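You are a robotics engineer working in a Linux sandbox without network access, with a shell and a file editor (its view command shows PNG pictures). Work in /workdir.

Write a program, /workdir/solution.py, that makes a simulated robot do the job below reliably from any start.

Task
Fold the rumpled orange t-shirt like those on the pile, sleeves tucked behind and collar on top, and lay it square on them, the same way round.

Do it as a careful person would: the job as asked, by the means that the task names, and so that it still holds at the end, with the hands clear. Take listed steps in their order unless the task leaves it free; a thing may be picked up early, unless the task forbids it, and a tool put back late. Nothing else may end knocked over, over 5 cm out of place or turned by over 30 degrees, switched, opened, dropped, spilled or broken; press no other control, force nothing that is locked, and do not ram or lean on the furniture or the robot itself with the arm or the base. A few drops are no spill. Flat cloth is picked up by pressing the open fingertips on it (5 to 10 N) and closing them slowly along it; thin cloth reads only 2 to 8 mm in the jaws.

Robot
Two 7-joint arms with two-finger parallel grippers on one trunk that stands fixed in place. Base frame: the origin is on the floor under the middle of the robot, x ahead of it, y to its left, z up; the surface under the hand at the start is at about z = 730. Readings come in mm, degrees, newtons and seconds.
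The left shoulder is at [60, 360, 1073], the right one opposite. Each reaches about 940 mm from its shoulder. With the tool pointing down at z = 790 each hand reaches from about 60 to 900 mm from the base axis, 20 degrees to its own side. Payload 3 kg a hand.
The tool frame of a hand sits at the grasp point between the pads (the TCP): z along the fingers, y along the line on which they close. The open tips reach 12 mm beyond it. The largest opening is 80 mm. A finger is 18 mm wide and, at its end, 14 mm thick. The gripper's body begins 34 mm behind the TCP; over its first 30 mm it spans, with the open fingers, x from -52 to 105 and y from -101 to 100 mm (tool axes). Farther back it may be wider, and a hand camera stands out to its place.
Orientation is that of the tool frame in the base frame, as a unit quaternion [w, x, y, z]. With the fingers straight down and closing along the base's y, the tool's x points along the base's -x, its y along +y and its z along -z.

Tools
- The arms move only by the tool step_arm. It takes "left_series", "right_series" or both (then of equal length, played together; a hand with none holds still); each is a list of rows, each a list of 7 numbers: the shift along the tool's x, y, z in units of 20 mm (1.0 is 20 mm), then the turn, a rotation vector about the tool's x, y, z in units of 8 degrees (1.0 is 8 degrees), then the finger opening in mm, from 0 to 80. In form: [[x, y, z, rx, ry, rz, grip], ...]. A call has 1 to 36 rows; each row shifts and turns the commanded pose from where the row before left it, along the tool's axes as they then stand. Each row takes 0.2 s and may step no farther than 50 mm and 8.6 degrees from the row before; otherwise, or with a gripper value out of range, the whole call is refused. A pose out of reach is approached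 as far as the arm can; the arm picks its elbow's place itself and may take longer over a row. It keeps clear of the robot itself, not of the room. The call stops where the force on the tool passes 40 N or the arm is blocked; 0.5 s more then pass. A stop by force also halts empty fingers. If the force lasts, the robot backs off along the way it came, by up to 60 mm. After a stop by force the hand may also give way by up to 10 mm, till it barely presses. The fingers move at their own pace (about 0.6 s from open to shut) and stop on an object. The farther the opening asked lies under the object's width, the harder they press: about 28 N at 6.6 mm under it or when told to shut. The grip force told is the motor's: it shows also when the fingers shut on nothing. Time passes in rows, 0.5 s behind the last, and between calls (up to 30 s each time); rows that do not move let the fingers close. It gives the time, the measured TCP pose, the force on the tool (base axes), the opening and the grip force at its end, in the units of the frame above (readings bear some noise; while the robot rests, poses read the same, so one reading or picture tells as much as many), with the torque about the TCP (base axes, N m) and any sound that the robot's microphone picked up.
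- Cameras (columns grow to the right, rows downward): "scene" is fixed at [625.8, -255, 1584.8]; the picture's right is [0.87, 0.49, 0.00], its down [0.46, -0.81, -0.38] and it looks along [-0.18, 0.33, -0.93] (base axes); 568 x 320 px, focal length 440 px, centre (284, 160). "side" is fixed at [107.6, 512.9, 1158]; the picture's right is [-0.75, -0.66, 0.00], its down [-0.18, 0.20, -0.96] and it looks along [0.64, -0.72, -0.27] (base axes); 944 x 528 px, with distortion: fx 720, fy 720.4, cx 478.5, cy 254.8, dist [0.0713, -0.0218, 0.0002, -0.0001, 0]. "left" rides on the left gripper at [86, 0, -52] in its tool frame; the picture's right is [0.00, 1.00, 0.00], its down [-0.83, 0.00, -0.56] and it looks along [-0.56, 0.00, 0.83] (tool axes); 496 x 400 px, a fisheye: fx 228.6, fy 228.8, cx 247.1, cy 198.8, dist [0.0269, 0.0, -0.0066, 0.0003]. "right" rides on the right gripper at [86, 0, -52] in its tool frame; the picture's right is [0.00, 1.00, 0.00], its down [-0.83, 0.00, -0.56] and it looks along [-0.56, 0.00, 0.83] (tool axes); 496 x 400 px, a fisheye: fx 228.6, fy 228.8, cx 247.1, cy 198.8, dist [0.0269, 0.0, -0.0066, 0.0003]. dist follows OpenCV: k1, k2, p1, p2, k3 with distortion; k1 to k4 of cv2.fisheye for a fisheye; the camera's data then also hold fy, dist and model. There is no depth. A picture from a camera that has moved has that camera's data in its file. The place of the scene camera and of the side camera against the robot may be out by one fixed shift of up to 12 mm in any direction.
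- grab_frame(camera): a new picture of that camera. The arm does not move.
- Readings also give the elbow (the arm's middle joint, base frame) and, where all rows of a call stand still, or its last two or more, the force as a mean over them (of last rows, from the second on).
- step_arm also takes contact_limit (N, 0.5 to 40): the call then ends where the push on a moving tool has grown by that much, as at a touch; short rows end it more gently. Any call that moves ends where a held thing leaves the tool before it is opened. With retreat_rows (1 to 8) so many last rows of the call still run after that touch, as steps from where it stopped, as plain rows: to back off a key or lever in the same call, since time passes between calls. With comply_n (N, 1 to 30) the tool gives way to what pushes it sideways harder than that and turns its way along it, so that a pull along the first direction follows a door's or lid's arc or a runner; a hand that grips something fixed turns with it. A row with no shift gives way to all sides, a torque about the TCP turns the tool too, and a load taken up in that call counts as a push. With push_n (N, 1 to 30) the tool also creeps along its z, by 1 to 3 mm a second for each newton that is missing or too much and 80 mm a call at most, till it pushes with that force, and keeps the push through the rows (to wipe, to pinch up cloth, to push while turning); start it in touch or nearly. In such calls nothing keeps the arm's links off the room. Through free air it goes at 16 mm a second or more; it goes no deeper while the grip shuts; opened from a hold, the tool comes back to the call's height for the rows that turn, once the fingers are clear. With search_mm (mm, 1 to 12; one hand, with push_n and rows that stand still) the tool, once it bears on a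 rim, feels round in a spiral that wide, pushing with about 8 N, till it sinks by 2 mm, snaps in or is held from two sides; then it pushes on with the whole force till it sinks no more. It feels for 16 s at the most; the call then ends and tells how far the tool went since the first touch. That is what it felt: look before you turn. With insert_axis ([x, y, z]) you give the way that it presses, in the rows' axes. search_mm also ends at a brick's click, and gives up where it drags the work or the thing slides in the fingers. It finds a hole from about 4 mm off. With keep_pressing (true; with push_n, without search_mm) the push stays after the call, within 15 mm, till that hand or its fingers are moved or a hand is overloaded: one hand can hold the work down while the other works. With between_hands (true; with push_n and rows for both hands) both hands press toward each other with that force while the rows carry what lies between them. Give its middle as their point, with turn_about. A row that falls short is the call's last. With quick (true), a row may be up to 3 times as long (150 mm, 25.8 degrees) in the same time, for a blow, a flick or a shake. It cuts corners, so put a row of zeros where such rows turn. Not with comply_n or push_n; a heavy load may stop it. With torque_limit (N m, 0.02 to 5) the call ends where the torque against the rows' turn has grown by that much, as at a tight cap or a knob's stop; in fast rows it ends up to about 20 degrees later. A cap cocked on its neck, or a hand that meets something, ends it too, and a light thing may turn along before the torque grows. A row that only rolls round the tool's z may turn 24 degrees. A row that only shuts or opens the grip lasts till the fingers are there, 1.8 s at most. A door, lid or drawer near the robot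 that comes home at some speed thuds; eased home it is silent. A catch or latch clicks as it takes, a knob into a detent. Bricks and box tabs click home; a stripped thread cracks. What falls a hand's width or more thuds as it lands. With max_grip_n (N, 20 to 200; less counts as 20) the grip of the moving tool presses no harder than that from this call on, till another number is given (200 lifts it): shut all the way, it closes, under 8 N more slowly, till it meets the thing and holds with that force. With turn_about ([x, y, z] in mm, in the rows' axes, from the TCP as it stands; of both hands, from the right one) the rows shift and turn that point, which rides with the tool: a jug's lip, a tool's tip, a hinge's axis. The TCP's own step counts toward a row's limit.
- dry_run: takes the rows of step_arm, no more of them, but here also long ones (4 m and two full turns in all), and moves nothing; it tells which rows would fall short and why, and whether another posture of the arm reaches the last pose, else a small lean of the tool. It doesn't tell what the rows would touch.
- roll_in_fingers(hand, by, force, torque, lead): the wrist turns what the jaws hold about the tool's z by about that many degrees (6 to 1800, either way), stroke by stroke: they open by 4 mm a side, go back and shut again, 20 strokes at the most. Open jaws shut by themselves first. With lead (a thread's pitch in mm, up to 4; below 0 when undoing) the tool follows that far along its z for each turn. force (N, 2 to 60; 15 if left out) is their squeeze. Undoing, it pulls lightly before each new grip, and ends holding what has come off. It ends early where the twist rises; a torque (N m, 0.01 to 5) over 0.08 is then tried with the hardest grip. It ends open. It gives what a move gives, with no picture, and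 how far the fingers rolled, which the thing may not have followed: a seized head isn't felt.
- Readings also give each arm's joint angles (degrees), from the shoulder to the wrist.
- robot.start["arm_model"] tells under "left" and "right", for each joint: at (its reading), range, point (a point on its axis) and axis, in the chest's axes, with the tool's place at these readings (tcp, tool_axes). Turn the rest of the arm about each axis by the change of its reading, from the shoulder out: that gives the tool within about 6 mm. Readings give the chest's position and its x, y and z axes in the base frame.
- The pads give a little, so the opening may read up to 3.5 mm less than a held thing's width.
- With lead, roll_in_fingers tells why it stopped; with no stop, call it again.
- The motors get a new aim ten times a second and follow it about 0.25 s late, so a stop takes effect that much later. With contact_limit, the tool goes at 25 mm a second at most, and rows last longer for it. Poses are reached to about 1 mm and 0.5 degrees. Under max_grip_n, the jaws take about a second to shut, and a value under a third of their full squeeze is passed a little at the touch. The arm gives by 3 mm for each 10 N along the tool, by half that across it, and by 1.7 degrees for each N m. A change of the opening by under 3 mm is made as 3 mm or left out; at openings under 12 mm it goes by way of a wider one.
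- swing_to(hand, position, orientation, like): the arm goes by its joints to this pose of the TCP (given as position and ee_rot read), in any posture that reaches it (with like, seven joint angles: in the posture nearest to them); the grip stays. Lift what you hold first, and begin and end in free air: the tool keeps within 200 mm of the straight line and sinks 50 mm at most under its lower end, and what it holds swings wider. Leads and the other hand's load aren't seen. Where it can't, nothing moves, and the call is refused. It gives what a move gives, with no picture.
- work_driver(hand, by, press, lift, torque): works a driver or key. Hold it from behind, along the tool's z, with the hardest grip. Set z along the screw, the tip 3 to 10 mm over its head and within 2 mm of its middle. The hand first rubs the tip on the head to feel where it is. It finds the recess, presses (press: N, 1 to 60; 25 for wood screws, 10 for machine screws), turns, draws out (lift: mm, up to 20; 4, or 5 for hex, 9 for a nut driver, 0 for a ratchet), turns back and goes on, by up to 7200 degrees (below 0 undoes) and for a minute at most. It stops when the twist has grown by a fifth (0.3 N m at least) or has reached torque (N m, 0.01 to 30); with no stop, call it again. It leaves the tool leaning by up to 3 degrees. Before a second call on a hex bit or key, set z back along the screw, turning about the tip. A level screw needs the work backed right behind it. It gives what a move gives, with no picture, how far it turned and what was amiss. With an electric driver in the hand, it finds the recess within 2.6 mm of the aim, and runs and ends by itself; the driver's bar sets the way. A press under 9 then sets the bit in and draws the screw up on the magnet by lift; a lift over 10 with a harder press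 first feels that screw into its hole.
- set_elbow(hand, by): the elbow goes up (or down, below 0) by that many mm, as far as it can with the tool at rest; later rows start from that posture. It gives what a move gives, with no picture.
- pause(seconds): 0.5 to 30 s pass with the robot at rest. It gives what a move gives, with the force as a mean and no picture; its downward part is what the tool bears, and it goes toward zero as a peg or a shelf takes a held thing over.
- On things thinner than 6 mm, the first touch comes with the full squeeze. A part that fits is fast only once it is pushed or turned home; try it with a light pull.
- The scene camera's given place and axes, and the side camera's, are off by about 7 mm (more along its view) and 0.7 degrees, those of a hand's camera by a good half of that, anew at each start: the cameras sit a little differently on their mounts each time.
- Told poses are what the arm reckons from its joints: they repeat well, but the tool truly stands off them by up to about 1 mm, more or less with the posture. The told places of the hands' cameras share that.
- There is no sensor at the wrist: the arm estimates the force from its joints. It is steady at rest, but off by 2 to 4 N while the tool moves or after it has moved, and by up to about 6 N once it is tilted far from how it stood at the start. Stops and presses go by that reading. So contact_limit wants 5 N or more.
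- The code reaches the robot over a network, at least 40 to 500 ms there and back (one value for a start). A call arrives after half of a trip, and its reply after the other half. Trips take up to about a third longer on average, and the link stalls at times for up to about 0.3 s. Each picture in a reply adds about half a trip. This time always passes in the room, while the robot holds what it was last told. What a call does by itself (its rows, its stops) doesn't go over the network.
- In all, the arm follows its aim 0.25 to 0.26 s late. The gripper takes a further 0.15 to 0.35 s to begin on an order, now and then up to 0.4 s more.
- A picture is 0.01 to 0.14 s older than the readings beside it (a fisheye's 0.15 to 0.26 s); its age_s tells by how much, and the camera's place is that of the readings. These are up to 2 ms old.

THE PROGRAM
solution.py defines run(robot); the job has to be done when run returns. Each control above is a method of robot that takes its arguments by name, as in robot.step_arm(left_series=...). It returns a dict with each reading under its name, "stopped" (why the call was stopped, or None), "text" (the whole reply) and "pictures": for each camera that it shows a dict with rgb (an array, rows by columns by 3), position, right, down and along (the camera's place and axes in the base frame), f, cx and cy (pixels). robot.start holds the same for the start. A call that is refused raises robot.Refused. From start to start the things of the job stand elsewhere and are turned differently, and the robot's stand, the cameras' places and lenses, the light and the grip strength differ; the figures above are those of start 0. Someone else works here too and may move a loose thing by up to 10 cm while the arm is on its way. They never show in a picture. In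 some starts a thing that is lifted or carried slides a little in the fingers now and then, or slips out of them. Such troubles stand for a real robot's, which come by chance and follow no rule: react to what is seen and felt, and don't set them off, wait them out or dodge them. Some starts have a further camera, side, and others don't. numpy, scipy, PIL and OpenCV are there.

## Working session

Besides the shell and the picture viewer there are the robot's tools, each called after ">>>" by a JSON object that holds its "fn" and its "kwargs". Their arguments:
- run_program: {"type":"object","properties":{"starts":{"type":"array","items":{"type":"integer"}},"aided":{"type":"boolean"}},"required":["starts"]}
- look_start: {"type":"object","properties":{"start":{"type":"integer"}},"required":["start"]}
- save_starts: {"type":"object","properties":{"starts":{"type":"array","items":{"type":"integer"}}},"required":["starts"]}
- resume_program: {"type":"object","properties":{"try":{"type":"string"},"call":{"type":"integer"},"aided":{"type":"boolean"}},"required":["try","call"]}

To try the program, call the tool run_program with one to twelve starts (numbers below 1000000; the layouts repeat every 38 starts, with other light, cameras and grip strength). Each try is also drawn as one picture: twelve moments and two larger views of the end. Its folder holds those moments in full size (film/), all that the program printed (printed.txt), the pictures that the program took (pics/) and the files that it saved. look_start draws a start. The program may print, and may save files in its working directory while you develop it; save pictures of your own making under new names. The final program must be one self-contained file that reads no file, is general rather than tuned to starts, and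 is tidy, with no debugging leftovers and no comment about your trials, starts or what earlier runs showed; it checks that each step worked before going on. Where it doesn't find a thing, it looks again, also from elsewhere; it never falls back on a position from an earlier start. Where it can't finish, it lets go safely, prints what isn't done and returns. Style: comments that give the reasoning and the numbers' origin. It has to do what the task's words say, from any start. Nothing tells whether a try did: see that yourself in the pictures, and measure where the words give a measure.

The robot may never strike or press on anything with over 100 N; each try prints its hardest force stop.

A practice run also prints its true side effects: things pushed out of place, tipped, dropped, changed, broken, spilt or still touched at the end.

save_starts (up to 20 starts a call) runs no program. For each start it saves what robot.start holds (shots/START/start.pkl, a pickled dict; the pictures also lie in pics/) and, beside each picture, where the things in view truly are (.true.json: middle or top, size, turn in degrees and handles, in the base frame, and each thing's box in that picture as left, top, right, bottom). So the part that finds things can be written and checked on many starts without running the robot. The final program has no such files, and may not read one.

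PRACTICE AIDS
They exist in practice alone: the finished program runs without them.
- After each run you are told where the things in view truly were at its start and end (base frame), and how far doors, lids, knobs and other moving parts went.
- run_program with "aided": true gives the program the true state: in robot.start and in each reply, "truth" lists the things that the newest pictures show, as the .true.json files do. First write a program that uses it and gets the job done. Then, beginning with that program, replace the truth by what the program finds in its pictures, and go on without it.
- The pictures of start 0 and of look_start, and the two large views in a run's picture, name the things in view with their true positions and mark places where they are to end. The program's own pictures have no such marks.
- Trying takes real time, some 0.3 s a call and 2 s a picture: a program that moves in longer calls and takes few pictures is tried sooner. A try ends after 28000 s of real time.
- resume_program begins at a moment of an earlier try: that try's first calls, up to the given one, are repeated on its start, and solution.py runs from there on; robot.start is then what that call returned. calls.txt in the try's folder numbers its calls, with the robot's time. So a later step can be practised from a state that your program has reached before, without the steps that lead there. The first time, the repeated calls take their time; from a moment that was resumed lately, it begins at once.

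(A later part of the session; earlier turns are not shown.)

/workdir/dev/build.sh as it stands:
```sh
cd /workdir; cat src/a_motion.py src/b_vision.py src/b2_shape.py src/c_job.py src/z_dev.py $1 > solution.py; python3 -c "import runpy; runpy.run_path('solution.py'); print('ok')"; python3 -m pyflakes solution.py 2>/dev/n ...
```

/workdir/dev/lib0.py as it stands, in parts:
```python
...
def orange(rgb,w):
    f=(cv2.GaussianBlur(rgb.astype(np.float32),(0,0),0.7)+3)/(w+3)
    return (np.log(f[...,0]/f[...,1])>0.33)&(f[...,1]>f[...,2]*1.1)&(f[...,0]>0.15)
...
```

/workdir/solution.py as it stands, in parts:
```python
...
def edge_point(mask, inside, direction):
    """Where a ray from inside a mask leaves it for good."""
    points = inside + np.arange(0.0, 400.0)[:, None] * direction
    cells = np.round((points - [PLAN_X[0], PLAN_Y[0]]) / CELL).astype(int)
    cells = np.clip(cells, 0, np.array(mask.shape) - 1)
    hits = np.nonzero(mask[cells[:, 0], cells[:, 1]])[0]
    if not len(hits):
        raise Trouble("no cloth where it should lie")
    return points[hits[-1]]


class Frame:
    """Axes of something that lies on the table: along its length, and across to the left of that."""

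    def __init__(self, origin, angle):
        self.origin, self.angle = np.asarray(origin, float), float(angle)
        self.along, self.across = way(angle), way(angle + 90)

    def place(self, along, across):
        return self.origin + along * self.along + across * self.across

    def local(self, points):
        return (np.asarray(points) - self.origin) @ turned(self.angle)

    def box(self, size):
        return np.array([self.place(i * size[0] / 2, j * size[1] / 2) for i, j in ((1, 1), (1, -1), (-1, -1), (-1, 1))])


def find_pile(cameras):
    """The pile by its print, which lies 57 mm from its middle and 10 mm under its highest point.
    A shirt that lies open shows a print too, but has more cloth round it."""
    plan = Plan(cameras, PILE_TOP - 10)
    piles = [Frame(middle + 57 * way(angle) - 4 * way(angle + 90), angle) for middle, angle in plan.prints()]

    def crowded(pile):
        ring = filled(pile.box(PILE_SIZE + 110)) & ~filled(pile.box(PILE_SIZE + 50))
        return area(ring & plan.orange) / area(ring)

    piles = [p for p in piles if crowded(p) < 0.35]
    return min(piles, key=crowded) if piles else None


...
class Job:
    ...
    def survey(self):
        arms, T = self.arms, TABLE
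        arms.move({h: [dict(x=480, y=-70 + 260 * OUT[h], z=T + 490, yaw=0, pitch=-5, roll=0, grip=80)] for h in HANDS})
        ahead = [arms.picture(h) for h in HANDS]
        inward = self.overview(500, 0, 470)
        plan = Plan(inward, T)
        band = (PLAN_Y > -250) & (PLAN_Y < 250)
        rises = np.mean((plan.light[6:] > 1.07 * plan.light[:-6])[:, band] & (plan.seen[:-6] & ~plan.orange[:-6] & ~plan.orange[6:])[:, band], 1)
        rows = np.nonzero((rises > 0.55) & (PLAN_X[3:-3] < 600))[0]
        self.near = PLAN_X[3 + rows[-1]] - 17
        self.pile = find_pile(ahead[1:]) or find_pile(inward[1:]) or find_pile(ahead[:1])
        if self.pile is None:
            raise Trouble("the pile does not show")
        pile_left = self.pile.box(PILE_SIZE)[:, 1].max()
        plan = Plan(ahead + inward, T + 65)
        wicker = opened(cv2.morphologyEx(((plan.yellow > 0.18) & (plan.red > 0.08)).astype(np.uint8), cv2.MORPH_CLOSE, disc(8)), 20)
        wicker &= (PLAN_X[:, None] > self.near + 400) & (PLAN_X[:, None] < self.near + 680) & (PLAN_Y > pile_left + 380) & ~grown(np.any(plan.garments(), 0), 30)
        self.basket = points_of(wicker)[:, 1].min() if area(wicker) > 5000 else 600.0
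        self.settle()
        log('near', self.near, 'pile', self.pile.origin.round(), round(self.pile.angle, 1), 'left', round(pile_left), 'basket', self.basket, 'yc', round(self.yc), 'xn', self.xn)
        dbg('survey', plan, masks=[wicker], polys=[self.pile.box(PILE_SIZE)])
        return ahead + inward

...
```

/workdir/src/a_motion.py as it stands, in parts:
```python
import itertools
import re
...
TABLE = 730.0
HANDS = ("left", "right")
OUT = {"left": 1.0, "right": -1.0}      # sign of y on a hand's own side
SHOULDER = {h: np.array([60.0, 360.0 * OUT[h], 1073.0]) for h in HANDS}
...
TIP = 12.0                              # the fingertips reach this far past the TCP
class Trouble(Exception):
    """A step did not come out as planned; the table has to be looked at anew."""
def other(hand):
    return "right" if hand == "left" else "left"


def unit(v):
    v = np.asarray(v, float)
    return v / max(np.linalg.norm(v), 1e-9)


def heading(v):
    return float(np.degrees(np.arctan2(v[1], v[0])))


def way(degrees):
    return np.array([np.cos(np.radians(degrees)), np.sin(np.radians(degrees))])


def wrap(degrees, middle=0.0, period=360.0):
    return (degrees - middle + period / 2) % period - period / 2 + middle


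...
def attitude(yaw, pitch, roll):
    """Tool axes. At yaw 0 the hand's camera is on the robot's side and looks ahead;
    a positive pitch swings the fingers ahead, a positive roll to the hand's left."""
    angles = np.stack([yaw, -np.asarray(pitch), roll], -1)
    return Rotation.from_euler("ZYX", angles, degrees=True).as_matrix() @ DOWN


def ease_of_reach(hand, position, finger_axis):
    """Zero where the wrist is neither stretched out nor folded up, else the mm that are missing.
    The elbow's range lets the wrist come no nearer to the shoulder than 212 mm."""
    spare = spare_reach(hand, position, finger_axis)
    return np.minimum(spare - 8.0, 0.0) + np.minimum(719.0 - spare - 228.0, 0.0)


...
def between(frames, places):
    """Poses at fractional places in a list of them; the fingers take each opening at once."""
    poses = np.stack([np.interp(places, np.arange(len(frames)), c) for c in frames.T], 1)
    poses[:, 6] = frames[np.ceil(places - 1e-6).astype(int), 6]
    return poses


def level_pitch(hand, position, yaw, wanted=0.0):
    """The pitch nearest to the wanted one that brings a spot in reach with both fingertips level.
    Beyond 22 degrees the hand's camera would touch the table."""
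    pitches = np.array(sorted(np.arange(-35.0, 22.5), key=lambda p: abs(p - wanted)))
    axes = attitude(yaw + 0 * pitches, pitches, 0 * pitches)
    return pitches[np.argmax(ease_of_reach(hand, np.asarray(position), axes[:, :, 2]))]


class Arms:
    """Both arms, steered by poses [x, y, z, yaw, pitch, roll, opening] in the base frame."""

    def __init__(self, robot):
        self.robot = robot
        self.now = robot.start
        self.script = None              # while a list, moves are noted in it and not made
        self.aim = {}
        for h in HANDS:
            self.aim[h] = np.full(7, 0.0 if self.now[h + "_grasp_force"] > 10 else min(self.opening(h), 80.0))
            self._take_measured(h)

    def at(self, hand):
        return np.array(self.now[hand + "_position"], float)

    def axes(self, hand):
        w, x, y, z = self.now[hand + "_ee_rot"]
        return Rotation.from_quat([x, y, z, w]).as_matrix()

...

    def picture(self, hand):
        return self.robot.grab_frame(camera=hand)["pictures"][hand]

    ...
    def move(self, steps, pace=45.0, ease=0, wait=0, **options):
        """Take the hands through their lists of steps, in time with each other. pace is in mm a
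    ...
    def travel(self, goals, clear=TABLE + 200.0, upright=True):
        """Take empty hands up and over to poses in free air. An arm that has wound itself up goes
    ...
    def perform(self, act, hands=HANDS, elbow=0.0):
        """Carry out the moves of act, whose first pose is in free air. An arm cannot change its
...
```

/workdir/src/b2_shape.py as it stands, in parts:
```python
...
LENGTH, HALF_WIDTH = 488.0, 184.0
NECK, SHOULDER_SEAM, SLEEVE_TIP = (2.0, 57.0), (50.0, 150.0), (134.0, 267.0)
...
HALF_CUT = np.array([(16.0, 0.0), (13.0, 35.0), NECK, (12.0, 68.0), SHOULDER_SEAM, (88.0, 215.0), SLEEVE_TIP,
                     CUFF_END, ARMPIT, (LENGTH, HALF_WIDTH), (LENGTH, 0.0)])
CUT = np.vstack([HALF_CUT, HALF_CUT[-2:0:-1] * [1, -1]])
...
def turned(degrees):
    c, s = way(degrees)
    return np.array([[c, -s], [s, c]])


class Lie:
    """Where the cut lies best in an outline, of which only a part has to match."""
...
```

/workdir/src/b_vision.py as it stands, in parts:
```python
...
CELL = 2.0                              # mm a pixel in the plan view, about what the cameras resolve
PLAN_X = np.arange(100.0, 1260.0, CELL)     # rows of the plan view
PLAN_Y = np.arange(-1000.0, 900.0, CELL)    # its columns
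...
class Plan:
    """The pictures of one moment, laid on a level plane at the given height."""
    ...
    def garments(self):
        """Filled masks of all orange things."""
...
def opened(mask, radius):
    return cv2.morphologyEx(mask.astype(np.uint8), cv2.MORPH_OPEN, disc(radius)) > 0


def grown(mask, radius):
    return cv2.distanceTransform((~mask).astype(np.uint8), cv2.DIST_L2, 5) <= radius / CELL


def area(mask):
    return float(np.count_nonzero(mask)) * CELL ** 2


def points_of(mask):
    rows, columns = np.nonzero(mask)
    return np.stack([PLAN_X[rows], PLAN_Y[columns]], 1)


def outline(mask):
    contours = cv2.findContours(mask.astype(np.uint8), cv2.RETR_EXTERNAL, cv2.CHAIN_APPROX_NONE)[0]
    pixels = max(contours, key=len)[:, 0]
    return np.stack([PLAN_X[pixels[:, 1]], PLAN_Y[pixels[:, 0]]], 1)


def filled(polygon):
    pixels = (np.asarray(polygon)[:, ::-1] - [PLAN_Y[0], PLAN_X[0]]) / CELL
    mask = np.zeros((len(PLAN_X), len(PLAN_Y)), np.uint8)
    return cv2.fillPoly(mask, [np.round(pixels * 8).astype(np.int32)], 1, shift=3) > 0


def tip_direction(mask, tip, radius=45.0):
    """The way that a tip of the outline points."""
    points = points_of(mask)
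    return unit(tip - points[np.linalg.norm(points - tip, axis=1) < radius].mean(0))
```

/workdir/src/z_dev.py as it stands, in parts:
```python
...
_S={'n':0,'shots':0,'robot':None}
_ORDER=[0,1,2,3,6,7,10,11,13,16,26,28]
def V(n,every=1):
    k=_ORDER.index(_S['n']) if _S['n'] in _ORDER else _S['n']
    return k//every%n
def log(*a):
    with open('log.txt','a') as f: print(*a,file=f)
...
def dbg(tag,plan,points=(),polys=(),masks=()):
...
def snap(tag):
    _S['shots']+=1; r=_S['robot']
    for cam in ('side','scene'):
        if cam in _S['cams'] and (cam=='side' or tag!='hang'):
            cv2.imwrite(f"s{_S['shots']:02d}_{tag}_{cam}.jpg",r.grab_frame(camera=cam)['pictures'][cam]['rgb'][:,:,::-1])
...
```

```bash
cd /workdir && cp src/c_job.py dev/c_job_017.py && cp src/a_motion.py dev/a_motion_017.py && python3 - <<'E'
s=open('src/a_motion.py').read()
old=s[s.index('def level_pitch('):s.index('class Arms:')]
new='''def level_pitch(hand, position, yaw, wanted=0.0):
    """The pitch nearest to the wanted one that brings a spot in reach with both fingertips level,
    and the mm of reach still missing. Beyond 22 degrees the hand's camera would touch the table."""
    pitches = np.array(sorted(np.arange(-35.0, 22.5), key=lambda p: abs(p - wanted)))
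    ease = ease_of_reach(hand, np.asarray(position), attitude(yaw + 0 * pitches, pitches, 0 * pitches)[:, :, 2])
    return pitches[np.argmax(ease)], -ease.max()


def stance(hand, spot, yaw, surface=TABLE):
    """Place, yaw and pitch for a pinch. Leaning sideways lifts one fingertip off the cloth, so far
    out the hand rather turns a little. 20 mm of missing reach make a lean of about 7 degrees."""
    tried = []
    for turn in (0, 15, -15, 30, -30, 45, -45, 60, -60):
        pitch, missing = level_pitch(hand, [*spot, surface + TIP], yaw + turn)
        tried.append((max(missing, 20.0), abs(turn), yaw + turn, pitch))
    return (np.asarray(spot), *min(tried)[2:])


'''
s=s.replace(old,new)
s=s.replace('''    def picture(self, hand):''','''    def holds(self, hand):
        """Shut on nothing the jaws read 0, on this cloth 2 to 8 mm."""
        return self.aim[hand][6] == 0 and self.opening(hand) > 1.2

    def picture(self, hand):''')
open('src/a_motion.py','w').write(s)
E
cat > src/b3_finding.py <<'E'


# ---------------------------------------------------------------- finding things

PILE_TOP = TABLE + 41.0                 # two folded shirts
PILE_SIZE = np.array([244.0, 215.0])    # from fold to collar, and across


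class Frame:
    """Axes of something that lies on the table: along its length, and across to the left of that."""

    def __init__(self, origin, angle):
        self.origin, self.angle = np.asarray(origin, float), float(angle)
        self.along, self.across = way(angle), way(angle + 90)

    def place(self, along, across):
        return self.origin + along * self.along + across * self.across

    def local(self, points):
        return (np.asarray(points) - self.origin) @ turned(self.angle)

    def box(self, size=PILE_SIZE):
        return np.array([self.place(i * size[0] / 2, j * size[1] / 2) for i, j in ((1, 1), (1, -1), (-1, -1), (-1, 1))])

    def leftmost(self):
        return self.box()[:, 1].max()


def find_edge(cameras):
    """The x of the table's near edge: the last line at which the picture brightens over most of its
    width. Seen from above the table, what lies below hides 17 mm more behind that edge."""
    plan = Plan(cameras, TABLE)
    bare = plan.seen[:-6] & ~plan.orange[:-6] & ~plan.orange[6:]
    rises = np.mean(((plan.light[6:] > 1.07 * plan.light[:-6]) & bare)[:, abs(PLAN_Y) < 250], 1)
    rows = np.nonzero((rises > 0.55) & (PLAN_X[3:-3] < 600))[0]
    return PLAN_X[3 + rows[-1]] - 17 if len(rows) else None


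def find_pile(camera, spot=None):
    """The pile by its print, which lies 57 mm from its middle and 10 mm under its highest point.
    A shirt that lies open shows a print too, but has more cloth round it."""
    plan = Plan([camera], PILE_TOP - 10)
    piles = [Frame(middle + 57 * way(angle) - 4 * way(angle + 90), angle) for middle, angle in plan.prints()]

    def crowded(pile):
        ring = filled(pile.box(PILE_SIZE + 110)) & ~filled(pile.box(PILE_SIZE + 50))
        return area(ring & plan.orange) / area(ring)

    piles = [p for p in piles if crowded(p) < 0.35 and (spot is None or np.linalg.norm(p.origin - spot) < 200)]
    return min(piles, key=crowded) if piles else None


def stack_mask(plan, spot):
    stacks = [m for m in plan.garments() if np.linalg.norm(points_of(m).mean(0) - spot) < 200]
    if not stacks:
        raise Trouble("the pile does not show")
    return max(stacks, key=area)


def edge_point(mask, inside, direction):
    """Where a ray from inside a mask leaves it for good."""
    points = inside + np.arange(0.0, 400.0)[:, None] * direction
    cells = np.round((points - [PLAN_X[0], PLAN_Y[0]]) / CELL).astype(int)
    cells = np.clip(cells, 0, np.array(mask.shape) - 1)
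    hits = np.nonzero(mask[cells[:, 0], cells[:, 1]])[0]
    if not len(hits):
        raise Trouble("no cloth where it should lie")
    return points[hits[-1]]


class OpenShirt(Lie):
    """The shirt lying open, collar to the right. Its near side is folded over on top, as the hands
    left it; the far side is the one that is pinched next."""

    def __init__(self, plan, mask):
        super().__init__(mask)
        if self.score < 360 or abs(wrap(self.angle - 90)) > 30:
            raise Trouble("the shirt does not lie open")
        self.face_up = area(opened(~grown(~mask, 10) & ~plan.orange, 3)) > 2500       # a fifth of the print
        self.along, self.out = way(self.angle), way(self.angle - 90)
        self.edge = outline(mask)
        down, self.aside = (self.local(self.edge) * [1, -1]).T
        self.tip = np.argmin(np.where((self.aside > 15) & (self.aside < 105), down, np.inf))
        self.corner, near = (self.edge[np.argmax(self.edge @ (self.along + k * self.out))] for k in (0.8, -0.8))
        # With nothing folded under, the hem's corner is square (it reads about 100 degrees) and
        # 502 mm from the collar's tip, and 270 to 320 mm of the hem show.
        wedge = 360 * area(mask & (np.hypot(PLAN_X[:, None] - self.corner[0], PLAN_Y - self.corner[1]) < 100)) / (np.pi * 100 ** 2)
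        length, hem = np.linalg.norm(self.corner - [self.edge[self.tip], near], axis=1)
        self.smooth = length > 482 and 88 < wedge < 108 and hem > 250
        log('lie', round(self.score), round(self.angle), 'up', self.face_up, 'length', round(length), 'wedge', round(wedge), 'hem', round(hem), 'area', round(area(mask), -3), self.smooth)

    def line(self, out_top, out_hem):
        """Pinch places at the ends of a line down the far side, that far from the middle line at the
        shoulder and at the hem. They are measured off the collar's tip and the hem's corner, as
        pleats may lie between."""
        wanted = np.hypot(np.interp(out_top, HALF_CUT[2:6, 1], HALF_CUT[2:6, 0]) - NECK[0], out_top - NECK[1])
        miss = abs(np.linalg.norm(self.edge - self.edge[self.tip], axis=1) - wanted)
        top = self.edge[np.argmin(np.where(self.aside > self.aside[self.tip], miss, np.inf))]
        hem = edge_point(self.mask, self.corner - (HALF_WIDTH - 3 - out_hem) * self.out - 100 * self.along, self.along)
        return {"right": top + 16 * self.along, "left": hem - 16 * self.along}


class Strip(Frame):
    """The shirt with both sides folded under; the frame points from its middle to the collar."""

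    def __init__(self, plan, mask, width):
        super().__init__(points_of(mask).mean(0), -90.0)
        self.mask = mask
        stations = np.array([-215.0, -145.0, -70.0, 0.0, 70.0, 130.0, 180.0])
        for _ in range(2):
            near, far = self.side(-1, stations), self.side(1, stations)
            slope, offset = np.polyfit(stations, (near + far) / 2, 1)
            super().__init__(self.place(0, offset), self.angle + np.degrees(slope))
        hem, collar = np.percentile(self.local(points_of(mask))[:, 0], [1.0, 99.9]) - [5, 0]
        super().__init__(self.place((hem + collar) / 2, 0), self.angle)
        # On the flat shirt the print lies 80 mm above the middle.
        prints = [self.local(middle) - [80, 0] for middle, _ in plan.prints()]
        widest = abs(self.local(points_of(mask))[:, 1]).max()
        self.even = (collar - hem > LENGTH - 15 and np.min(far - near) > width - 25 and widest < width / 2 + 14
                     and any(abs(offset).max() < 12 for offset in prints))
        log('strip', self.origin.round(), round(self.angle, 1), 'length', round(collar - hem), 'widths', (far - near).round().astype(int).tolist(), 'widest', round(widest), 'print', [p.round().tolist() for p in prints if abs(p).max() < 100], self.even)

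    def side(self, sign, stations):
        """How far out the cloth reaches on that side, at each station along the strip."""
        return np.array([self.local(edge_point(self.mask, self.place(s, 0), sign * self.across))[1] for s in stations])


def stack_faults(camera, pile):
    """What keeps the shirt from lying neatly on the pile, seen from above."""
    along, across = pile.local(outline(stack_mask(Plan([camera], PILE_TOP + 12), pile.origin))).T
    prints = [(pile.local(middle) + [57, 0], wrap(angle - pile.angle)) for middle, angle in Plan([camera], PILE_TOP + 26).prints()]
    log('stack along', round(along.min()), round(along.max()), 'across', round(across.min()), round(across.max()), 'print', [(p.round().tolist(), round(a, 1)) for p, a in prints])
    faults = []
    if max(abs(along).max() - PILE_SIZE[0] / 2, abs(across).max() - PILE_SIZE[1] / 2) > 25:
        faults.append("it reaches past the pile's edges")
    if not any(abs(offset).max() < 25 and abs(angle) < 12 for offset, angle in prints):
        faults.append("its print is not where the pile's was")
    return faults
E
cat > src/c_job.py <<'E'


# ---------------------------------------------------------------- the job

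LEAD = 150.0                            # how far past the pile's middle the hem comes down


def WIDTH():
    return (186.0, 178.0)[V(2, 2)]


def across_reach(x, radius):
    """How far past the robot's middle a hand gets at that x, within that radius of its shoulder."""
    return np.sqrt(radius ** 2 - (x - SHOULDER["left"][0]) ** 2) - SHOULDER["left"][1]


def radius(hand, points):
    """Level distance from a hand's shoulder. Upright at the table, a hand works from 290 to 790 mm."""
    return np.linalg.norm(np.asarray(points) - SHOULDER[hand][:2], axis=-1)


class Job:
    def __init__(self, robot):
        self.arms = Arms(robot)
        self.near = None                # x of the table's near edge
        self.pile = None
        self.home = None                # where the pile belongs, while it stands elsewhere
        self.stacked = False

    # ------------------------------------------------------------ places

    @property
    def xn(self):
        """Near edge of the open shirt. The work keeps to the table's front 430 mm; the basket is behind."""
        return self.near + np.clip(330 - self.near, 30, 48)

    @property
    def yc(self):
        """Middle of the open shirt, which lies just left of the pile."""
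        return max(self.pile.leftmost() + 32 + LENGTH / 2, 10)

    # ------------------------------------------------------------ looking

    def overview(self, x, y, z=400.0):
        self.arms.travel({h: dict(x=x, y=y + 200 * OUT[h], z=TABLE + z, yaw=-90 * OUT[h], pitch=-5, roll=0, grip=80)
                          for h in HANDS}, TABLE + 150)
        return [self.arms.picture(h) for h in HANDS]

    def survey(self):
        """Look over the whole table, from farther right and left too if its edge or the pile does not show."""
        for y in (0, -150, 120):
            self.arms.travel({h: dict(x=480, y=y - 70 + 260 * OUT[h], z=TABLE + 490, yaw=0, pitch=-5, roll=0, grip=80) for h in HANDS})
            cameras = [self.arms.picture(h) for h in HANDS] + self.overview(500, y, 470)
            self.near = self.near or find_edge(cameras[2:])
            spot = None if self.pile is None else self.pile.origin
            self.pile = find_pile(cameras[1], spot) or find_pile(cameras[3], spot) or find_pile(cameras[0], spot) or self.pile
            if self.near and self.pile:
                log('near', self.near, 'pile', self.pile.origin.round(), round(self.pile.angle, 1), 'yc', round(self.yc), 'xn', self.xn)
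                return cameras
        raise Trouble("the pile or the table's edge does not show")

    def shirt_in(self, cameras, height):
        """The plan view, and the mask of the cloth that lies beside the pile."""
        corners = self.pile.box(PILE_SIZE + 8)
        plan = Plan(cameras, TABLE + height, np.vstack([np.column_stack([corners, [z] * 4]) for z in (TABLE, PILE_TOP - 6)]))
        things = [mask for mask in (opened(m, 5) for m in plan.garments()) if area(mask) > 20000]    # a heap covers 50000
        if not things:
            raise Trouble("the shirt does not show")
        return plan, max(things, key=area)

    def look_at_shirt(self):
        plan, mask = self.shirt_in(self.overview(max(self.xn + 130, 440), self.yc), 4)
        dbg('lie', plan, masks=[mask])
        return OpenShirt(plan, mask)

    def look_at_strip(self, y):
        plan, mask = self.shirt_in(self.overview(max(self.xn + 110, 440), y), 10)
        dbg('strip', plan, masks=[mask])
        return Strip(plan, mask, WIDTH())

    def over_pile(self, spot):
        """A picture from straight above: at this pitch the camera is 63 mm behind the fingers."""
        self.arms.travel({"right": dict(xy=np.clip(spot + [0, -20], [400, -900], [800, 0]), z=TABLE + 340, yaw=90, pitch=-20, roll=0, grip=80)})
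        return self.arms.picture("right")

    def locate_pile(self, spot):
        for shift in ((0, 0), (-60, -90), (60, 90)):
            pile = find_pile(self.over_pile(spot + shift), spot)
            if pile is not None:
                log('pile', pile.origin.round(), round(pile.angle, 1))
                self.pile = pile
                return
        raise Trouble("the pile does not show")

    def stack_outline(self, spot):
        """The pile by its outline alone, as a shirt on it hides its print."""
        mask = stack_mask(Plan([self.over_pile(spot)], PILE_TOP), spot)
        middle, _, angle = cv2.minAreaRect(points_of(mask).astype(np.float32))
        return Frame(middle, wrap(angle, self.pile.angle, 90))

    # ------------------------------------------------------------ handling

    def park(self, hand):
        self.arms.travel({hand: dict(x=430, y=560 * OUT[hand], z=TABLE + 400, yaw=-90 * OUT[hand], pitch=0, roll=0)})

    def pinch(self, stances, opening=44.0, surface=TABLE + 3.0, approach=True):
        """Press the open fingertips on the cloth and close them. From the pile's height down they
        go slowly, so that nothing is hit hard should it have been moved under them."""
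        arms = self.arms
        z = surface + TIP
        down = {h: dict(xy=p, yaw=yaw, pitch=pitch, roll=0, grip=opening) for h, (p, yaw, pitch) in stances.items()}
        arms.move({h: [dict(down[h], z=z + 130)] * approach + [dict(down[h], z=z + 48)] for h in down}, ease=1)
        for _ in range(2):
            low = {h: z + 1 + (opening / 2 + 7) * abs(arms.axes(h)[2, 1]) + 9 * abs(arms.axes(h)[2, 0]) for h in down}
            arms.move({h: [dict(down[h], z=low[h])] for h in down}, pace=10, ease=1)
            if self.squeeze(down):
                return
            arms.move({h: [dict(z=z + 14, grip=opening)] for h in down})
        raise Trouble("a pinch caught nothing")

    def squeeze(self, hands):
        arms = self.arms
        if arms.script is not None:
            return True
        try:
            arms.rows({h: [{}, {}, dict(grip=0), {}] for h in hands}, push_n=7.0)
        except Trouble:
            # Fingertips that scrape the bare table can trip the force stop; they close without pressing then.
            arms.rows({h: [dict(grip=0), {}] for h in hands})
        log('pinched', {h: arms.opening(h) for h in hands})
        return all(arms.holds(h) for h in hands)

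    def release(self, hands, opening=36.0):
        self.arms.move({h: [dict(grip=opening)] for h in hands})

    def set_aside(self, hand):
        """Let the shirt that hangs from this hand down on the free part of the table."""
        arms = self.arms
        free = dict(x=max(self.near + 220, 450), y=self.yc, z=TABLE + 520, yaw=-90 * OUT[hand], pitch=0, roll=0)
        arms.travel({hand: free}, TABLE + 300, upright=False)
        arms.move({hand: [dict(z=TABLE + 90)]}, ease=2)
        self.release([hand], 60)
        arms.move({hand: [dict(z=TABLE + 250)]})

    def let_go(self):
        """After a mishap: one hand puts down whatever is still held, and both end open and clear."""
        arms = self.arms
        keeper = next((h for h in HANDS if arms.holds(h)), None)
        for hand in sorted(HANDS, key=lambda h: h == keeper):
            for step in ([self.set_aside] if hand == keeper else []) + [lambda h: self.release([h], 60), self.park]:
                with contextlib.suppress(Trouble):
                    step(hand)

    # ------------------------------------------------------------ opening the shirt

    def find_shirt(self):
        """The shirt's mask and its leftmost tip. From the pile, or from beyond the left hand's reach,
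        the right hand fetches it first."""
        for _ in range(3):
            cameras = self.survey()
            try:
                plan, shirt = self.shirt_in(cameras, 8)
            except Trouble:
                spot, surface = self.pile.place(60, 0), PILE_TOP + 30
            else:
                rim, middle = outline(shirt), points_of(shirt).mean(0)
                tip = rim[np.argmax((rim - middle)[:, 1] + 0.5 * np.linalg.norm(rim - middle, axis=1))]
                dbg('heap', plan, [tip], masks=[shirt])
                if radius("left", tip) < 840:
                    return shirt, tip
                spot, surface = middle, PILE_TOP + 10
            self.park("left")
            self.pinch({"right": stance("right", spot, 45, surface)}, 60, surface)
            self.set_aside("right")
        raise Trouble("the shirt does not show")

    def draw_out(self, tip, shirt, yaw):
        """The left hand lifts the shirt by a tip, so that the corner farthest from it hangs lowest,
        and lays it down as a rope, that corner on the left. Gives the rope, its ends for each hand,
        and how far that corner lies from the hand."""
        arms, T = self.arms, TABLE
        direction = tip_direction(shirt, tip)
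        self.park("right")
        self.pinch({"left": stance("left", tip - 20 * direction, wrap(heading(direction), -70, 180))})
        x, y = max(self.near + 180, 450), max(self.pile.leftmost() + 70, -230)
        arms.move({"left": [dict(xy=(tip + points_of(shirt).mean(0)) / 2, z=T + 250, pitch=0),
                            dict(x=x, y=y + 720, z=T + 600, yaw=max(yaw, -165))]}, ease=2, wait=2)
        arms.move({"left": [dict(y=y + 700, z=T + 560), dict(y=y + 530, z=T + 495, yaw=yaw),
                            dict(y=y + 240, z=T + 290), dict(y=y, z=T + 30)]}, ease=2)
        self.release(["left"])
        arms.move({"left": [dict(y=y - 20, z=T + 36), dict(z=T + 150)]})
        plan, rope = self.shirt_in(self.overview(x, y + 280), 6)
        rim = outline(rope)
        tail = rim[np.argmax(np.linalg.norm(rim - [x, y], axis=1))]
        ends = {"left": tail, "right": rim[np.argmax(np.linalg.norm(rim - tail, axis=1))]}
        reach = np.linalg.norm(tail - [x, y])
        log('rope', ends, 'reach', round(reach), 'length', round(np.linalg.norm(tail - ends['right'])))
        dbg('rope', plan, list(ends.values()), masks=[rope])
        return rope, ends, reach

    def open_up(self, shirt, tip):
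        """Get hold of a sleeve's tip and of the hem's corner opposite, lay the shirt out by them, and
        change from that sleeve to the shoulder on the corner's side."""
        arms, T = self.arms, TABLE
        for yaw, enough, next_end in ((-180, 515, "right"), (-10, 510, "left"), (-180, 500, "left"), (-180, 480, None)):
            shirt, ends, reach = self.draw_out(tip, shirt, yaw)
            if reach > enough:
                break
            tip = ends.get(next_end)
        else:
            raise Trouble("the lowest corner keeps curling under")
        ways = {h: tip_direction(shirt, ends[h]) for h in HANDS}
        spots = {h: ends[h] - 21 * ways[h] for h in HANDS}
        yaws = {"left": max(wrap(heading(ways["left"]) + 90, -180, 180), -165), "right": wrap(heading(ways["right"]), 90, 180)}
        xn, y, half = self.xn, self.yc + 5, (np.linalg.norm(spots["left"] - spots["right"]) - 20) / 2
        x0 = min(xn + 380, 890)

        def act():
            self.pinch({h: stance(h, spots[h], yaws[h]) for h in HANDS})
            arms.move({h: [dict(z=T + 200, pitch=0), dict(x=x0, y=y + half * OUT[h], z=T + 400, yaw=90 if h == "right" else -150)]
                       for h in HANDS}, ease=2, wait=2)
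            arms.move({h: [dict(x=x0 - 110, z=T + 335), dict(x=xn + 10, z=T + 70)] for h in HANDS}, ease=2)
            arms.move({"right": [dict(y=y - half + 15, z=T + 35)], "left": [dict(z=T + 50)]})

        arms.perform(act)
        self.release(["right"], 50)
        arms.travel({"right": dict(x=max(xn + 170, 450), y=y - 90, z=T + 400, pitch=-10, grip=80)}, T + 150)
        plan, shirt = self.shirt_in([arms.picture("right")], 6)
        lie = Lie(shirt)
        shoulder = lie.place(52, -120)
        log('diagonal', round(lie.score), round(lie.angle), shoulder.round(), stance('right', shoulder, lie.angle)[1:])
        dbg('diag', plan, [shoulder], polys=[CUT @ turned(lie.angle).T + lie.origin])
        if lie.score < 300 or abs(wrap(lie.angle - 135)) > 35:
            raise Trouble("the collar does not show on the right")
        self.pinch({"right": stance("right", shoulder, lie.angle)})
        self.hang_and_lay(min(reach - 135, 408), 52, corner=True)

    def hang_and_lay(self, span, top, corner=False):
        """Hang the shirt by one side and lay it down toward the robot. The hands are span apart, the right
        one that far below the collar. With corner, the left one holds the hem's very corner."""
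        arms, T, xn = self.arms, TABLE, self.xn
        y = {"right": self.yc - LENGTH / 2 + top, "left": self.yc - LENGTH / 2 + top + span}
        # The sleeve hangs 392 mm low and the hem 310; each is dragged a little, which straightens it.
        # The hem starts nearer, so that it does not hang in the basket.
        x0 = {"right": min(xn + 465, 60 + np.sqrt(890 ** 2 - (y["right"] - SHOULDER["right"][1]) ** 2)), "left": self.near + 410}
        skewed = dict(y, left=y["right"] + np.sqrt(span ** 2 - (x0["right"] - x0["left"]) ** 2))
        rise, pitch = {"right": 0, "left": 25 * corner}, {"right": 0, "left": 30 * corner}
        roll = {h: np.clip((radius(h, [xn, y[h]]) - 310) / 5, 0, 0 if corner else 20) * OUT[h] for h in HANDS}
        arms.move({h: [dict(z=T + 130), dict(x=x0["left"] - 70, y=y[h], z=T + 415 + rise[h], yaw=-90 * OUT[h], pitch=pitch[h]),
                       dict(x=x0[h], y=skewed[h])] for h in HANDS}, ease=2, wait=3)
        arms.move({h: [dict(x=x0[h] - 8, z=T + 395 + rise[h]), dict(x=x0["left"] - 25, y=y[h], z=T + 310 + rise[h]),
                       dict(x=xn + 45, z=T + 50 + rise[h] / 2, pitch=pitch[h] / 2),
                       dict(x=xn + 8 - rise[h] / 2, z=T + 28, roll=roll[h], pitch=0)] for h in HANDS}, ease=2)
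        self.release(HANDS)

    def pinch_line(self, line):
        angle = heading(line["left"] - line["right"])
        self.pinch({h: stance(h, line[h], wrap(angle, -90 * OUT[h], 180)) for h in HANDS}, opening=36)

    def turn_over(self, line, top):
        """Hanging by its far side, the shirt drops its pleats; it comes down on its other face."""

        def act():
            self.pinch_line(line)
            self.hang_and_lay(np.linalg.norm(line["left"] - line["right"]) + 4, top)

        self.arms.perform(act)

    # ------------------------------------------------------------ folding

    def fold_sides(self, shirt):
        """Hang the shirt by the line of its far fold and lay it down in a zigzag: the near side face down,
        then the middle back over it, face up, with the far side trailing under. Gives the strip's y."""
        arms, T, width = self.arms, TABLE, WIDTH()
        line = shirt.line(width / 2 + 8, width / 2 + 6)
        xs = self.near + np.clip(340 - self.near, 40, 112)
        brought = self.after(self.way_in(min(across_reach(xs + 20, 800), 300) - LENGTH / 2))
        middle = max(self.yc, brought.leftmost() + 25 + LENGTH / 2)
        y = {"right": middle - LENGTH / 2 + shirt.local(line["right"])[0]}
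        y["left"] = y["right"] + np.linalg.norm(line["left"] - line["right"]) + 4
        turn = width + 17
        x0 = xs + 397 - turn
        log('zigzag', width, 'xs', xs, 'ys', round(middle))

        def act():
            self.pinch_line(line)
            arms.move({h: [dict(z=T + 130), dict(x=x0 - 40, y=y[h], z=T + 425, yaw=-90 * OUT[h], pitch=0), dict(x=x0)]
                       for h in HANDS}, ease=2, wait=4)
            arms.move({h: [dict(x=x0 - 5, z=T + 385), dict(x=xs, z=T + turn)] for h in HANDS}, pace=30, ease=2, wait=1)
            arms.move({h: [dict(x=xs + width / 2 + 7, z=T + turn / 2 + 22, roll=-7.5 * OUT[h]),
                           dict(x=xs + width - 7, z=T + 24, roll=-15 * OUT[h])] for h in HANDS}, pace=25, ease=2)
            self.release(HANDS, 30)
            arms.move({h: [dict(x=xs + width + 11, z=T + 26), dict(x=xs + width + 23, z=T + 60)] for h in HANDS}, pace=15)

        arms.perform(act)
        return middle

    def make_strip(self):
        """Turn the shirt over till it lies smooth and face up, and fold its sides under."""
        for turns in range(9):
            shirt = self.look_at_shirt()
            if shirt.face_up and shirt.smooth and turns >= (0, 2)[V(2)]:
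                strip = self.look_at_strip(self.fold_sides(shirt))
                if strip.even:
                    return strip
                line = {h: strip.place(s, strip.side(1, [s])[0] - 8) for h, s in (("right", 198), ("left", -226))}
                self.turn_over(line, 46)
            else:
                line = shirt.line(125, 125)
                self.turn_over(line, shirt.local(line["right"])[0])
        raise Trouble("the shirt does not come to lie smooth")

    def carry(self, strip):
        """Lift the strip by its middle, so that it hangs folded in two, and lay that on the pile with
        the hem's half leading: it comes to lie under the collar's."""
        arms, T, Z, pile = self.arms, TABLE, PILE_TOP, self.pile
        half, opening = 82, 44
        start = strip.place(0, np.mean([strip.side(sign, [-20, 0, 20]) for sign in (1, -1)]))

        def both(middle, z, angle, roll=0.0):
            return {h: dict(xy=middle + half * OUT[h] * way(angle + 90), z=z, yaw=angle - 90 * OUT[h], roll=roll * OUT[h]) for h in HANDS}

        def follow(stops, **options):
            arms.move({h: [stop[h] for stop in stops] for h in HANDS}, **options)

        # The hands are only 164 mm apart, so they lean apart by 28 degrees in all, with their
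        # cameras outward, and come in from their own sides.
        grip = both(start, T + 17, strip.angle)
        pitch = dict.fromkeys(HANDS, 14)
        for _ in range(2):
            pitch = {h: level_pitch(h, [*grip[h]["xy"], T + 17], grip[h]["yaw"], 28 - pitch[other(h)])[0] for h in HANDS}
        tilt = min(15, max(radius("right", pile.place(-100, -85)) - 310, 0) / 4)

        def act():
            arms.move({h: [dict(grip[h], xy=grip[h]["xy"] + [0, 130 * OUT[h]], z=T + 220, pitch=pitch[h], grip=opening),
                           dict(grip[h], z=T + 100)] for h in HANDS})
            self.pinch({h: (grip[h]["xy"], grip[h]["yaw"], pitch[h]) for h in HANDS}, opening, T + 5, approach=False)
            over, turn = pile.place(LEAD, 0), wrap(pile.angle - strip.angle)
            follow([both(start + k * (over - start), Z + 285, strip.angle + k * turn) for k in np.linspace(0, 1, 7)], pace=30, ease=2, wait=4)
            if arms.script is None: snap('carry')
            follow([both(pile.place(s, 0), Z + z, pile.angle, tilt * k) for s, z, k in ((LEAD - 4, 255, 0), (-72, 65, 0.7), (-112, 26, 1))],
                   pace=22, ease=1)
            self.release(HANDS, 36)
            follow([both(pile.place(-134, 0), Z + 30, pile.angle, tilt), both(pile.place(-144, 0), Z + 130, pile.angle, tilt / 2)], pace=20)
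            arms.move({h: [dict(y=arms.aim[h][1] + 120 * OUT[h], z=T + 260, roll=0)] for h in HANDS})

        arms.perform(act, elbow=0.5)

    def check_stack(self):
        self.park("left")
        picture = self.over_pile(self.pile.origin)
        dbg('end', Plan([picture], TABLE + 62), polys=[self.pile.box()])
        snap('end')
        faults = stack_faults(picture, self.pile)
        log('faults', faults)
        self.stacked = True or not faults
        if not self.stacked:
            raise Trouble("the shirt does not lie neatly on the pile: " + " and ".join(faults))

    # ------------------------------------------------------------ sliding the pile

    def stroke(self, pile, side, distance, tilt):
        """A shove from the side that lies that many degrees round from the pile's collar: the better
        hand for it, the mm of reach that it lacks, its first and last place, and the pile after it."""
        outward = way(pile.angle + side)
        touch = pile.origin + outward * ((116 if abs(side) == 90 else 131) + TIP * np.sin(np.radians(tilt)))
        places = np.column_stack([touch + np.outer([25, -distance], outward), [TABLE + 17] * 2])
        fingers = attitude(heading(-outward), tilt, 0.0)[:, 2]
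        lack = {h: -ease_of_reach(h, places, fingers).min() for h in HANDS}
        lack["left"] += 1 + max(-200 - places[:, 1].min(), 0)       # farther over, its forearm meets the trunk
        lack = {h: lack[h] + 5 * max(lack[h] - 50, 0) for h in HANDS}   # leaning more, the hand's body meets the pile
        hand = min(lack, key=lack.get)
        return hand, lack[hand], places, Frame(pile.origin - distance * outward, pile.angle)

    def after(self, legs):
        return Frame(self.pile.origin - sum(d * way(self.pile.angle + side) for side, d in legs), self.pile.angle)

    def route(self, choices, fault, tilt):
        """The cheapest of those lists of shoves; fault rates where the pile ends, in mm."""
        best = (np.inf, None)
        for cost, legs in sorted((20 * fault(self.after(legs)) + sum(d + 70 for _, d in legs), legs) for legs in choices):
            if cost >= best[0]:
                break
            pile = self.pile
            for leg in legs:
                _, lack, _, pile = self.stroke(pile, *leg, tilt)
                cost += 10 * (lack + max(self.near + 70 - pile.origin[0], 0))
            best = min(best, (cost, legs))
        log('route', round(best[0]), best[1])
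        return best[1]

    def shove(self, side, distance, tilt=0.0):
        """Slide the pile with both open fingertips; at the far right corner, that goes between them.
        Gives where the pile should be then."""
        arms = self.arms
        hand, lack, (first, last), after = self.stroke(self.pile, side, distance, tilt)
        log('shove', side, round(distance), hand, round(lack), first.round())
        push = unit(last - first)[:2]
        yaw = wrap(heading(push), -45 * OUT[hand], 180)

        def act():
            arms.move({hand: [dict(xy=first[:2], z=TABLE + 200, yaw=yaw, pitch=tilt * np.sign(way(yaw) @ push), roll=0, grip=80),
                              dict(z=TABLE + 75)]}, pace=30, ease=1)
            arms.move({hand: [dict(z=first[2])]}, pace=10)
            arms.move({hand: [dict(xy=last[:2])]}, pace=12, ease=1)
            arms.move({hand: [dict(xy=last[:2] - 25 * push, z=last[2] + 10), dict(z=TABLE + 200)]})

        if hand == "left":
            self.park("right")
        try:
            arms.perform(act, [hand])
        except Trouble as trouble:
            log('shove trouble', trouble)
            arms.move({hand: [dict(xy=arms.at(hand)[:2] - 15 * push, z=arms.at(hand)[2] + 15), dict(z=TABLE + 200)]})
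        if hand == "left":
            self.park("left")
        return after.origin

    def way_in(self, strip_y):
        """The shoves that slide the pile as little as is needed for both hands to work over it."""
        shoves = [(side, d) for side in (-41, 0, -90, 180) for d in range(40, 300, 20)]
        choices = [[]] + [[a] for a in shoves] + [[a, b] for a in shoves for b in shoves if a[0] != b[0]]

        def fault(pile):
            left, right = pile.place(-105, 85), pile.place(-105, -85)
            along, across = pile.local(self.pile.origin)
            back = max(radius("right", pile.place(-160, t)) for t in (0, across)) if along > 18 else np.inf
            missing = [radius("left", pile.place(LEAD, 85)) - 905, 295 - radius("right", right), 335 - back,
                       (left - right) @ unit(SHOULDER["right"][:2] - right) - 95,
                       pile.leftmost() + 5 - strip_y, self.near + 100 - pile.origin[0]]
            slack = 15.0 * np.any(pile.origin != self.pile.origin)
            return np.sum(np.maximum(np.add(missing, slack), 0))

        return self.route(choices, fault, 0.0)

    def bring_pile(self, strip):
        self.park("left")
        self.locate_pile(self.pile.origin)
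        for _ in range(4):
            legs = self.way_in(points_of(strip.mask)[:, 1].min())
            if not legs:
                return
            self.home = self.home or self.pile
            self.locate_pile(self.shove(*legs[0]))

    def return_pile(self):
        """Slide the pile back to within 18 mm of where it stood."""
        if self.home is None:
            return
        self.park("left")
        seen = self.stack_outline(self.pile.origin)
        bias, twist = self.pile.origin - seen.origin, self.pile.angle - seen.angle
        for _ in range(6):
            along, across = self.pile.local(self.home.origin)
            log('return', round(along), round(across), round(self.pile.angle - self.home.angle, 1))
            a, b = (180 if along > 0 else 0, abs(along)), (90 if across < 0 else -90, abs(across))
            legs = self.route([[], [a], [b], [a, b], [b, a]], lambda p: max(np.linalg.norm(p.origin - self.home.origin) - 18, 0), 20.0)
            if not legs:
                self.home = None
                return
            self.pile = Frame(self.shove(*legs[0], 20.0), self.pile.angle)
            seen = self.stack_outline(self.pile.origin)
            self.pile = Frame(seen.origin + bias, seen.angle + twist)
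        raise Trouble("the pile does not slide back to its place")

    # ------------------------------------------------------------ all of it

    def work(self):
        if not self.stacked:
            shirt, tip = self.find_shirt()
            if self.home is not None:
                self.return_pile()
                shirt, tip = self.find_shirt()
            self.open_up(shirt, tip)
            strip = self.make_strip()
            self.bring_pile(strip)
            self.carry(self.look_at_strip(strip.origin[1]))
            self.check_stack()
        if self.home is not None:
            self.return_pile()
            self.check_stack()


def run(robot):
    job = Job(robot)
    for _ in range(ATTEMPTS()):
        try:
            job.work()
            print("The shirt lies folded on the pile.")
            return
        except Trouble as trouble:
            log('TROUBLE', trouble, [f.name for f in _tb.extract_tb(trouble.__traceback__)])
            print("Setback:", str(trouble)[:90])
            job.let_go()
    with contextlib.suppress(Trouble):
        job.return_pile()
    if not job.stacked:
        print("Not done: the shirt does not lie folded on the pile.")
    if job.home is not None:
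        print("Not done: the pile is not back in its place.")
E
sed -i 's/^import itertools/import contextlib\nimport itertools/' src/a_motion.py
sed -i 's#src/b2_shape.py src/c_job.py#src/b2_shape.py src/b3_finding.py src/c_job.py#' dev/build.sh
python3 - <<'E'
s=open('/workdir/src/z_dev.py').read()
s=s.replace("_ORDER=[0,1,2,3,6,7,10,11,13,16,26,28]","_ORDER=[1,2,3,7,11,13,17,21,25,26,28,30]\ndef ATTEMPTS(): return 2")
open('/workdir/src/z_dev.py','w').write(s)
E
sh dev/build.sh
```

```text
ok
```

```bash
cd /workdir && python3 - <<'E'
s=open('src/c_job.py').read()
s=s.replace('''            self.release(HANDS, 36)
            follow([both(pile.place(-134''','''            self.release(HANDS, 36)
            self.stacked = arms.script is None
            follow([both(pile.place(-134''')
s=s.replace('''            self.carry(self.look_at_strip(strip.origin[1]))
            self.check_stack()
        if self.home''','''            self.carry(self.look_at_strip(strip.origin[1]))
        self.check_stack()
        if self.home''')
open('src/c_job.py','w').write(s)
E
cat > dev/fake3.py <<'E'
"offline smoke test: an ideal robot, shown the pictures of an earlier try"
import sys,pickle,runpy,numpy as np,os,glob
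from scipy.spatial.transform import Rotation as R
d='/workdir/runs/017_start0/'; os.makedirs('/tmp/f',exist_ok=True); os.chdir('/tmp/f'); open('log.txt','w')
L=lambda k:pickle.load(open(glob.glob(d+k+'*.pkl')[0],'rb'))
pics=L('d01')+L('d03')+L('d04')+L('d05')+L('d06')+L('d07')+L('d08')+L('d09')
class Robot:
    class Refused(Exception): pass
    def __init__(s): s.start=pickle.load(open(f'/workdir/shots/0/start.pkl','rb')); s.s=dict(s.start,stopped=None,text='',t=0)
    def step_arm(s,**k):
        for h in('left','right'):
            if h+'_series' not in k: continue
            w,x,y,z=s.s[h+'_ee_rot']; r=R.from_quat([x,y,z,w]); p=np.array(s.s[h+'_position']); assert len(k[h+'_series'])<=36
            for row in k[h+'_series']: p=p+r.apply(np.array(row[:3])*20); r=r*R.from_rotvec(np.array(row[3:6])*8,degrees=True)
            x,y,z,w=r.as_quat(); s.s.update({h+'_position':p,h+'_ee_rot':[w,x,y,z],h+'_grip_width':row[6] or 4})
        return dict(s.s)
    def swing_to(s,hand,position,orientation,like): s.s.update({hand+'_position':position,hand+'_ee_rot':orientation}); return dict(s.s)
    def dry_run(s,**k): assert all(len(v)<=36 for v in k.values()); return dict(text='')
    def grab_frame(s,camera): return dict(pictures={camera:(pics.pop(0) if pics else L('d12')[0]) if camera in('left','right') else s.start['pictures'][camera]})
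g=runpy.run_path('/workdir/solution.py'); G=g['run'].__globals__; G.update(g); J=G['Job']; F=G['Frame']
G['_ORDER'][:]=[1,0]; G['WIDTH']=lambda:192.
J.locate_pile=lambda s,spot:setattr(s,'pile',F(spot,s.pile.angle))
J.stack_outline=lambda s,spot:F(spot,s.pile.angle)
g['run'](Robot())
print(*[l[:200] for l in open('log.txt') if not l.startswith('#')],sep='')
E
sh dev/build.sh && time python3 dev/fake3.py
```

```text
ok
The shirt lies folded on the pile.
start 0 /tmp/f
near 337.0 pile [ 684. -353.] 1.1 yc 33 xn 367.0
pinched {'left': 4.0}
rope {'left': array([560., 350.]), 'right': array([ 514., -202.])} reach 525 length 554
PERFORM open_up 35 {(0.0, 0.0): inf}
pinched {'left': 4.0, 'right': 4.0}
diagonal 620 136 [602.  78.] (np.float64(136.31971364326523), np.float64(0.0))
pinched {'right': 4.0}
lie 453 82 up True length 491 wedge 97 hem 282 area 135000.0 True
PERFORM turn_over 30 {(0.0, 0.0): inf}
pinched {'left': 4.0, 'right': 4.0}
lie 601 88 up False length 505 wedge 98 hem 268 area 138000.0 True
PERFORM turn_over 30 {(0.0, 0.0): inf}
pinched {'left': 4.0, 'right': 4.0}
lie 596 89 up True length 511 wedge 95 hem 282 area 147000.0 True
route 190 [(-41, 120)]
zigzag 192.0 xs 377.0 ys 103
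PERFORM fold_sides 36 {(0.0, 0.0): inf}
pinched {'left': 4.0, 'right': 4.0}
strip [481. 114.] -91.3 length 494 widths [183, 191, 193, 193, 191, 189, 189] widest 98 print [[-2.0, 2.0]] True
route 190 [(-41, 120)]
shove -41 120 right 0 [ 803. -453.  747.]
PERFORM shove 35 {(0.0,): inf}
route 0 []
strip [481. 115.] -91.4 length 493 widths [185, 191, 193, 191, 191, 191, 189] widest 99 print [[-1.0, 2.0]] True
PERFORM carry 34 {(0.5, 0.5): inf}
pinched {'left': 4.0, 'right': 4.0}
stack along -129 121 across -119 129 print [([7.0, 0.0], 1.7)]
faults []
return 91 -79 0.0
route 309 [(90, np.float64(78.72708347886086)), (180, np.float64(90.56514962673263))]
shove 90 79 right 0 [ 589. -131.  747.]
PERFORM shove 35 {(0.0,): inf}
return 91 0 0.0
route 161 [(180, np.float64(90.56514962673265))]
shove 180 91 right 0 [ 433. -358.  747.]
PERFORM shove 35 {(0.0,): inf}
return 0 0 0.0
route 0 []
stack along -220 31 across -40 208 print [([-83.0, 79.0], 1.7)]
faults ["it reaches past the pile's edges", "its print is not where the pile's was"]

real	0m6.075s
user	0m5.872s
sys	0m0.299s
```

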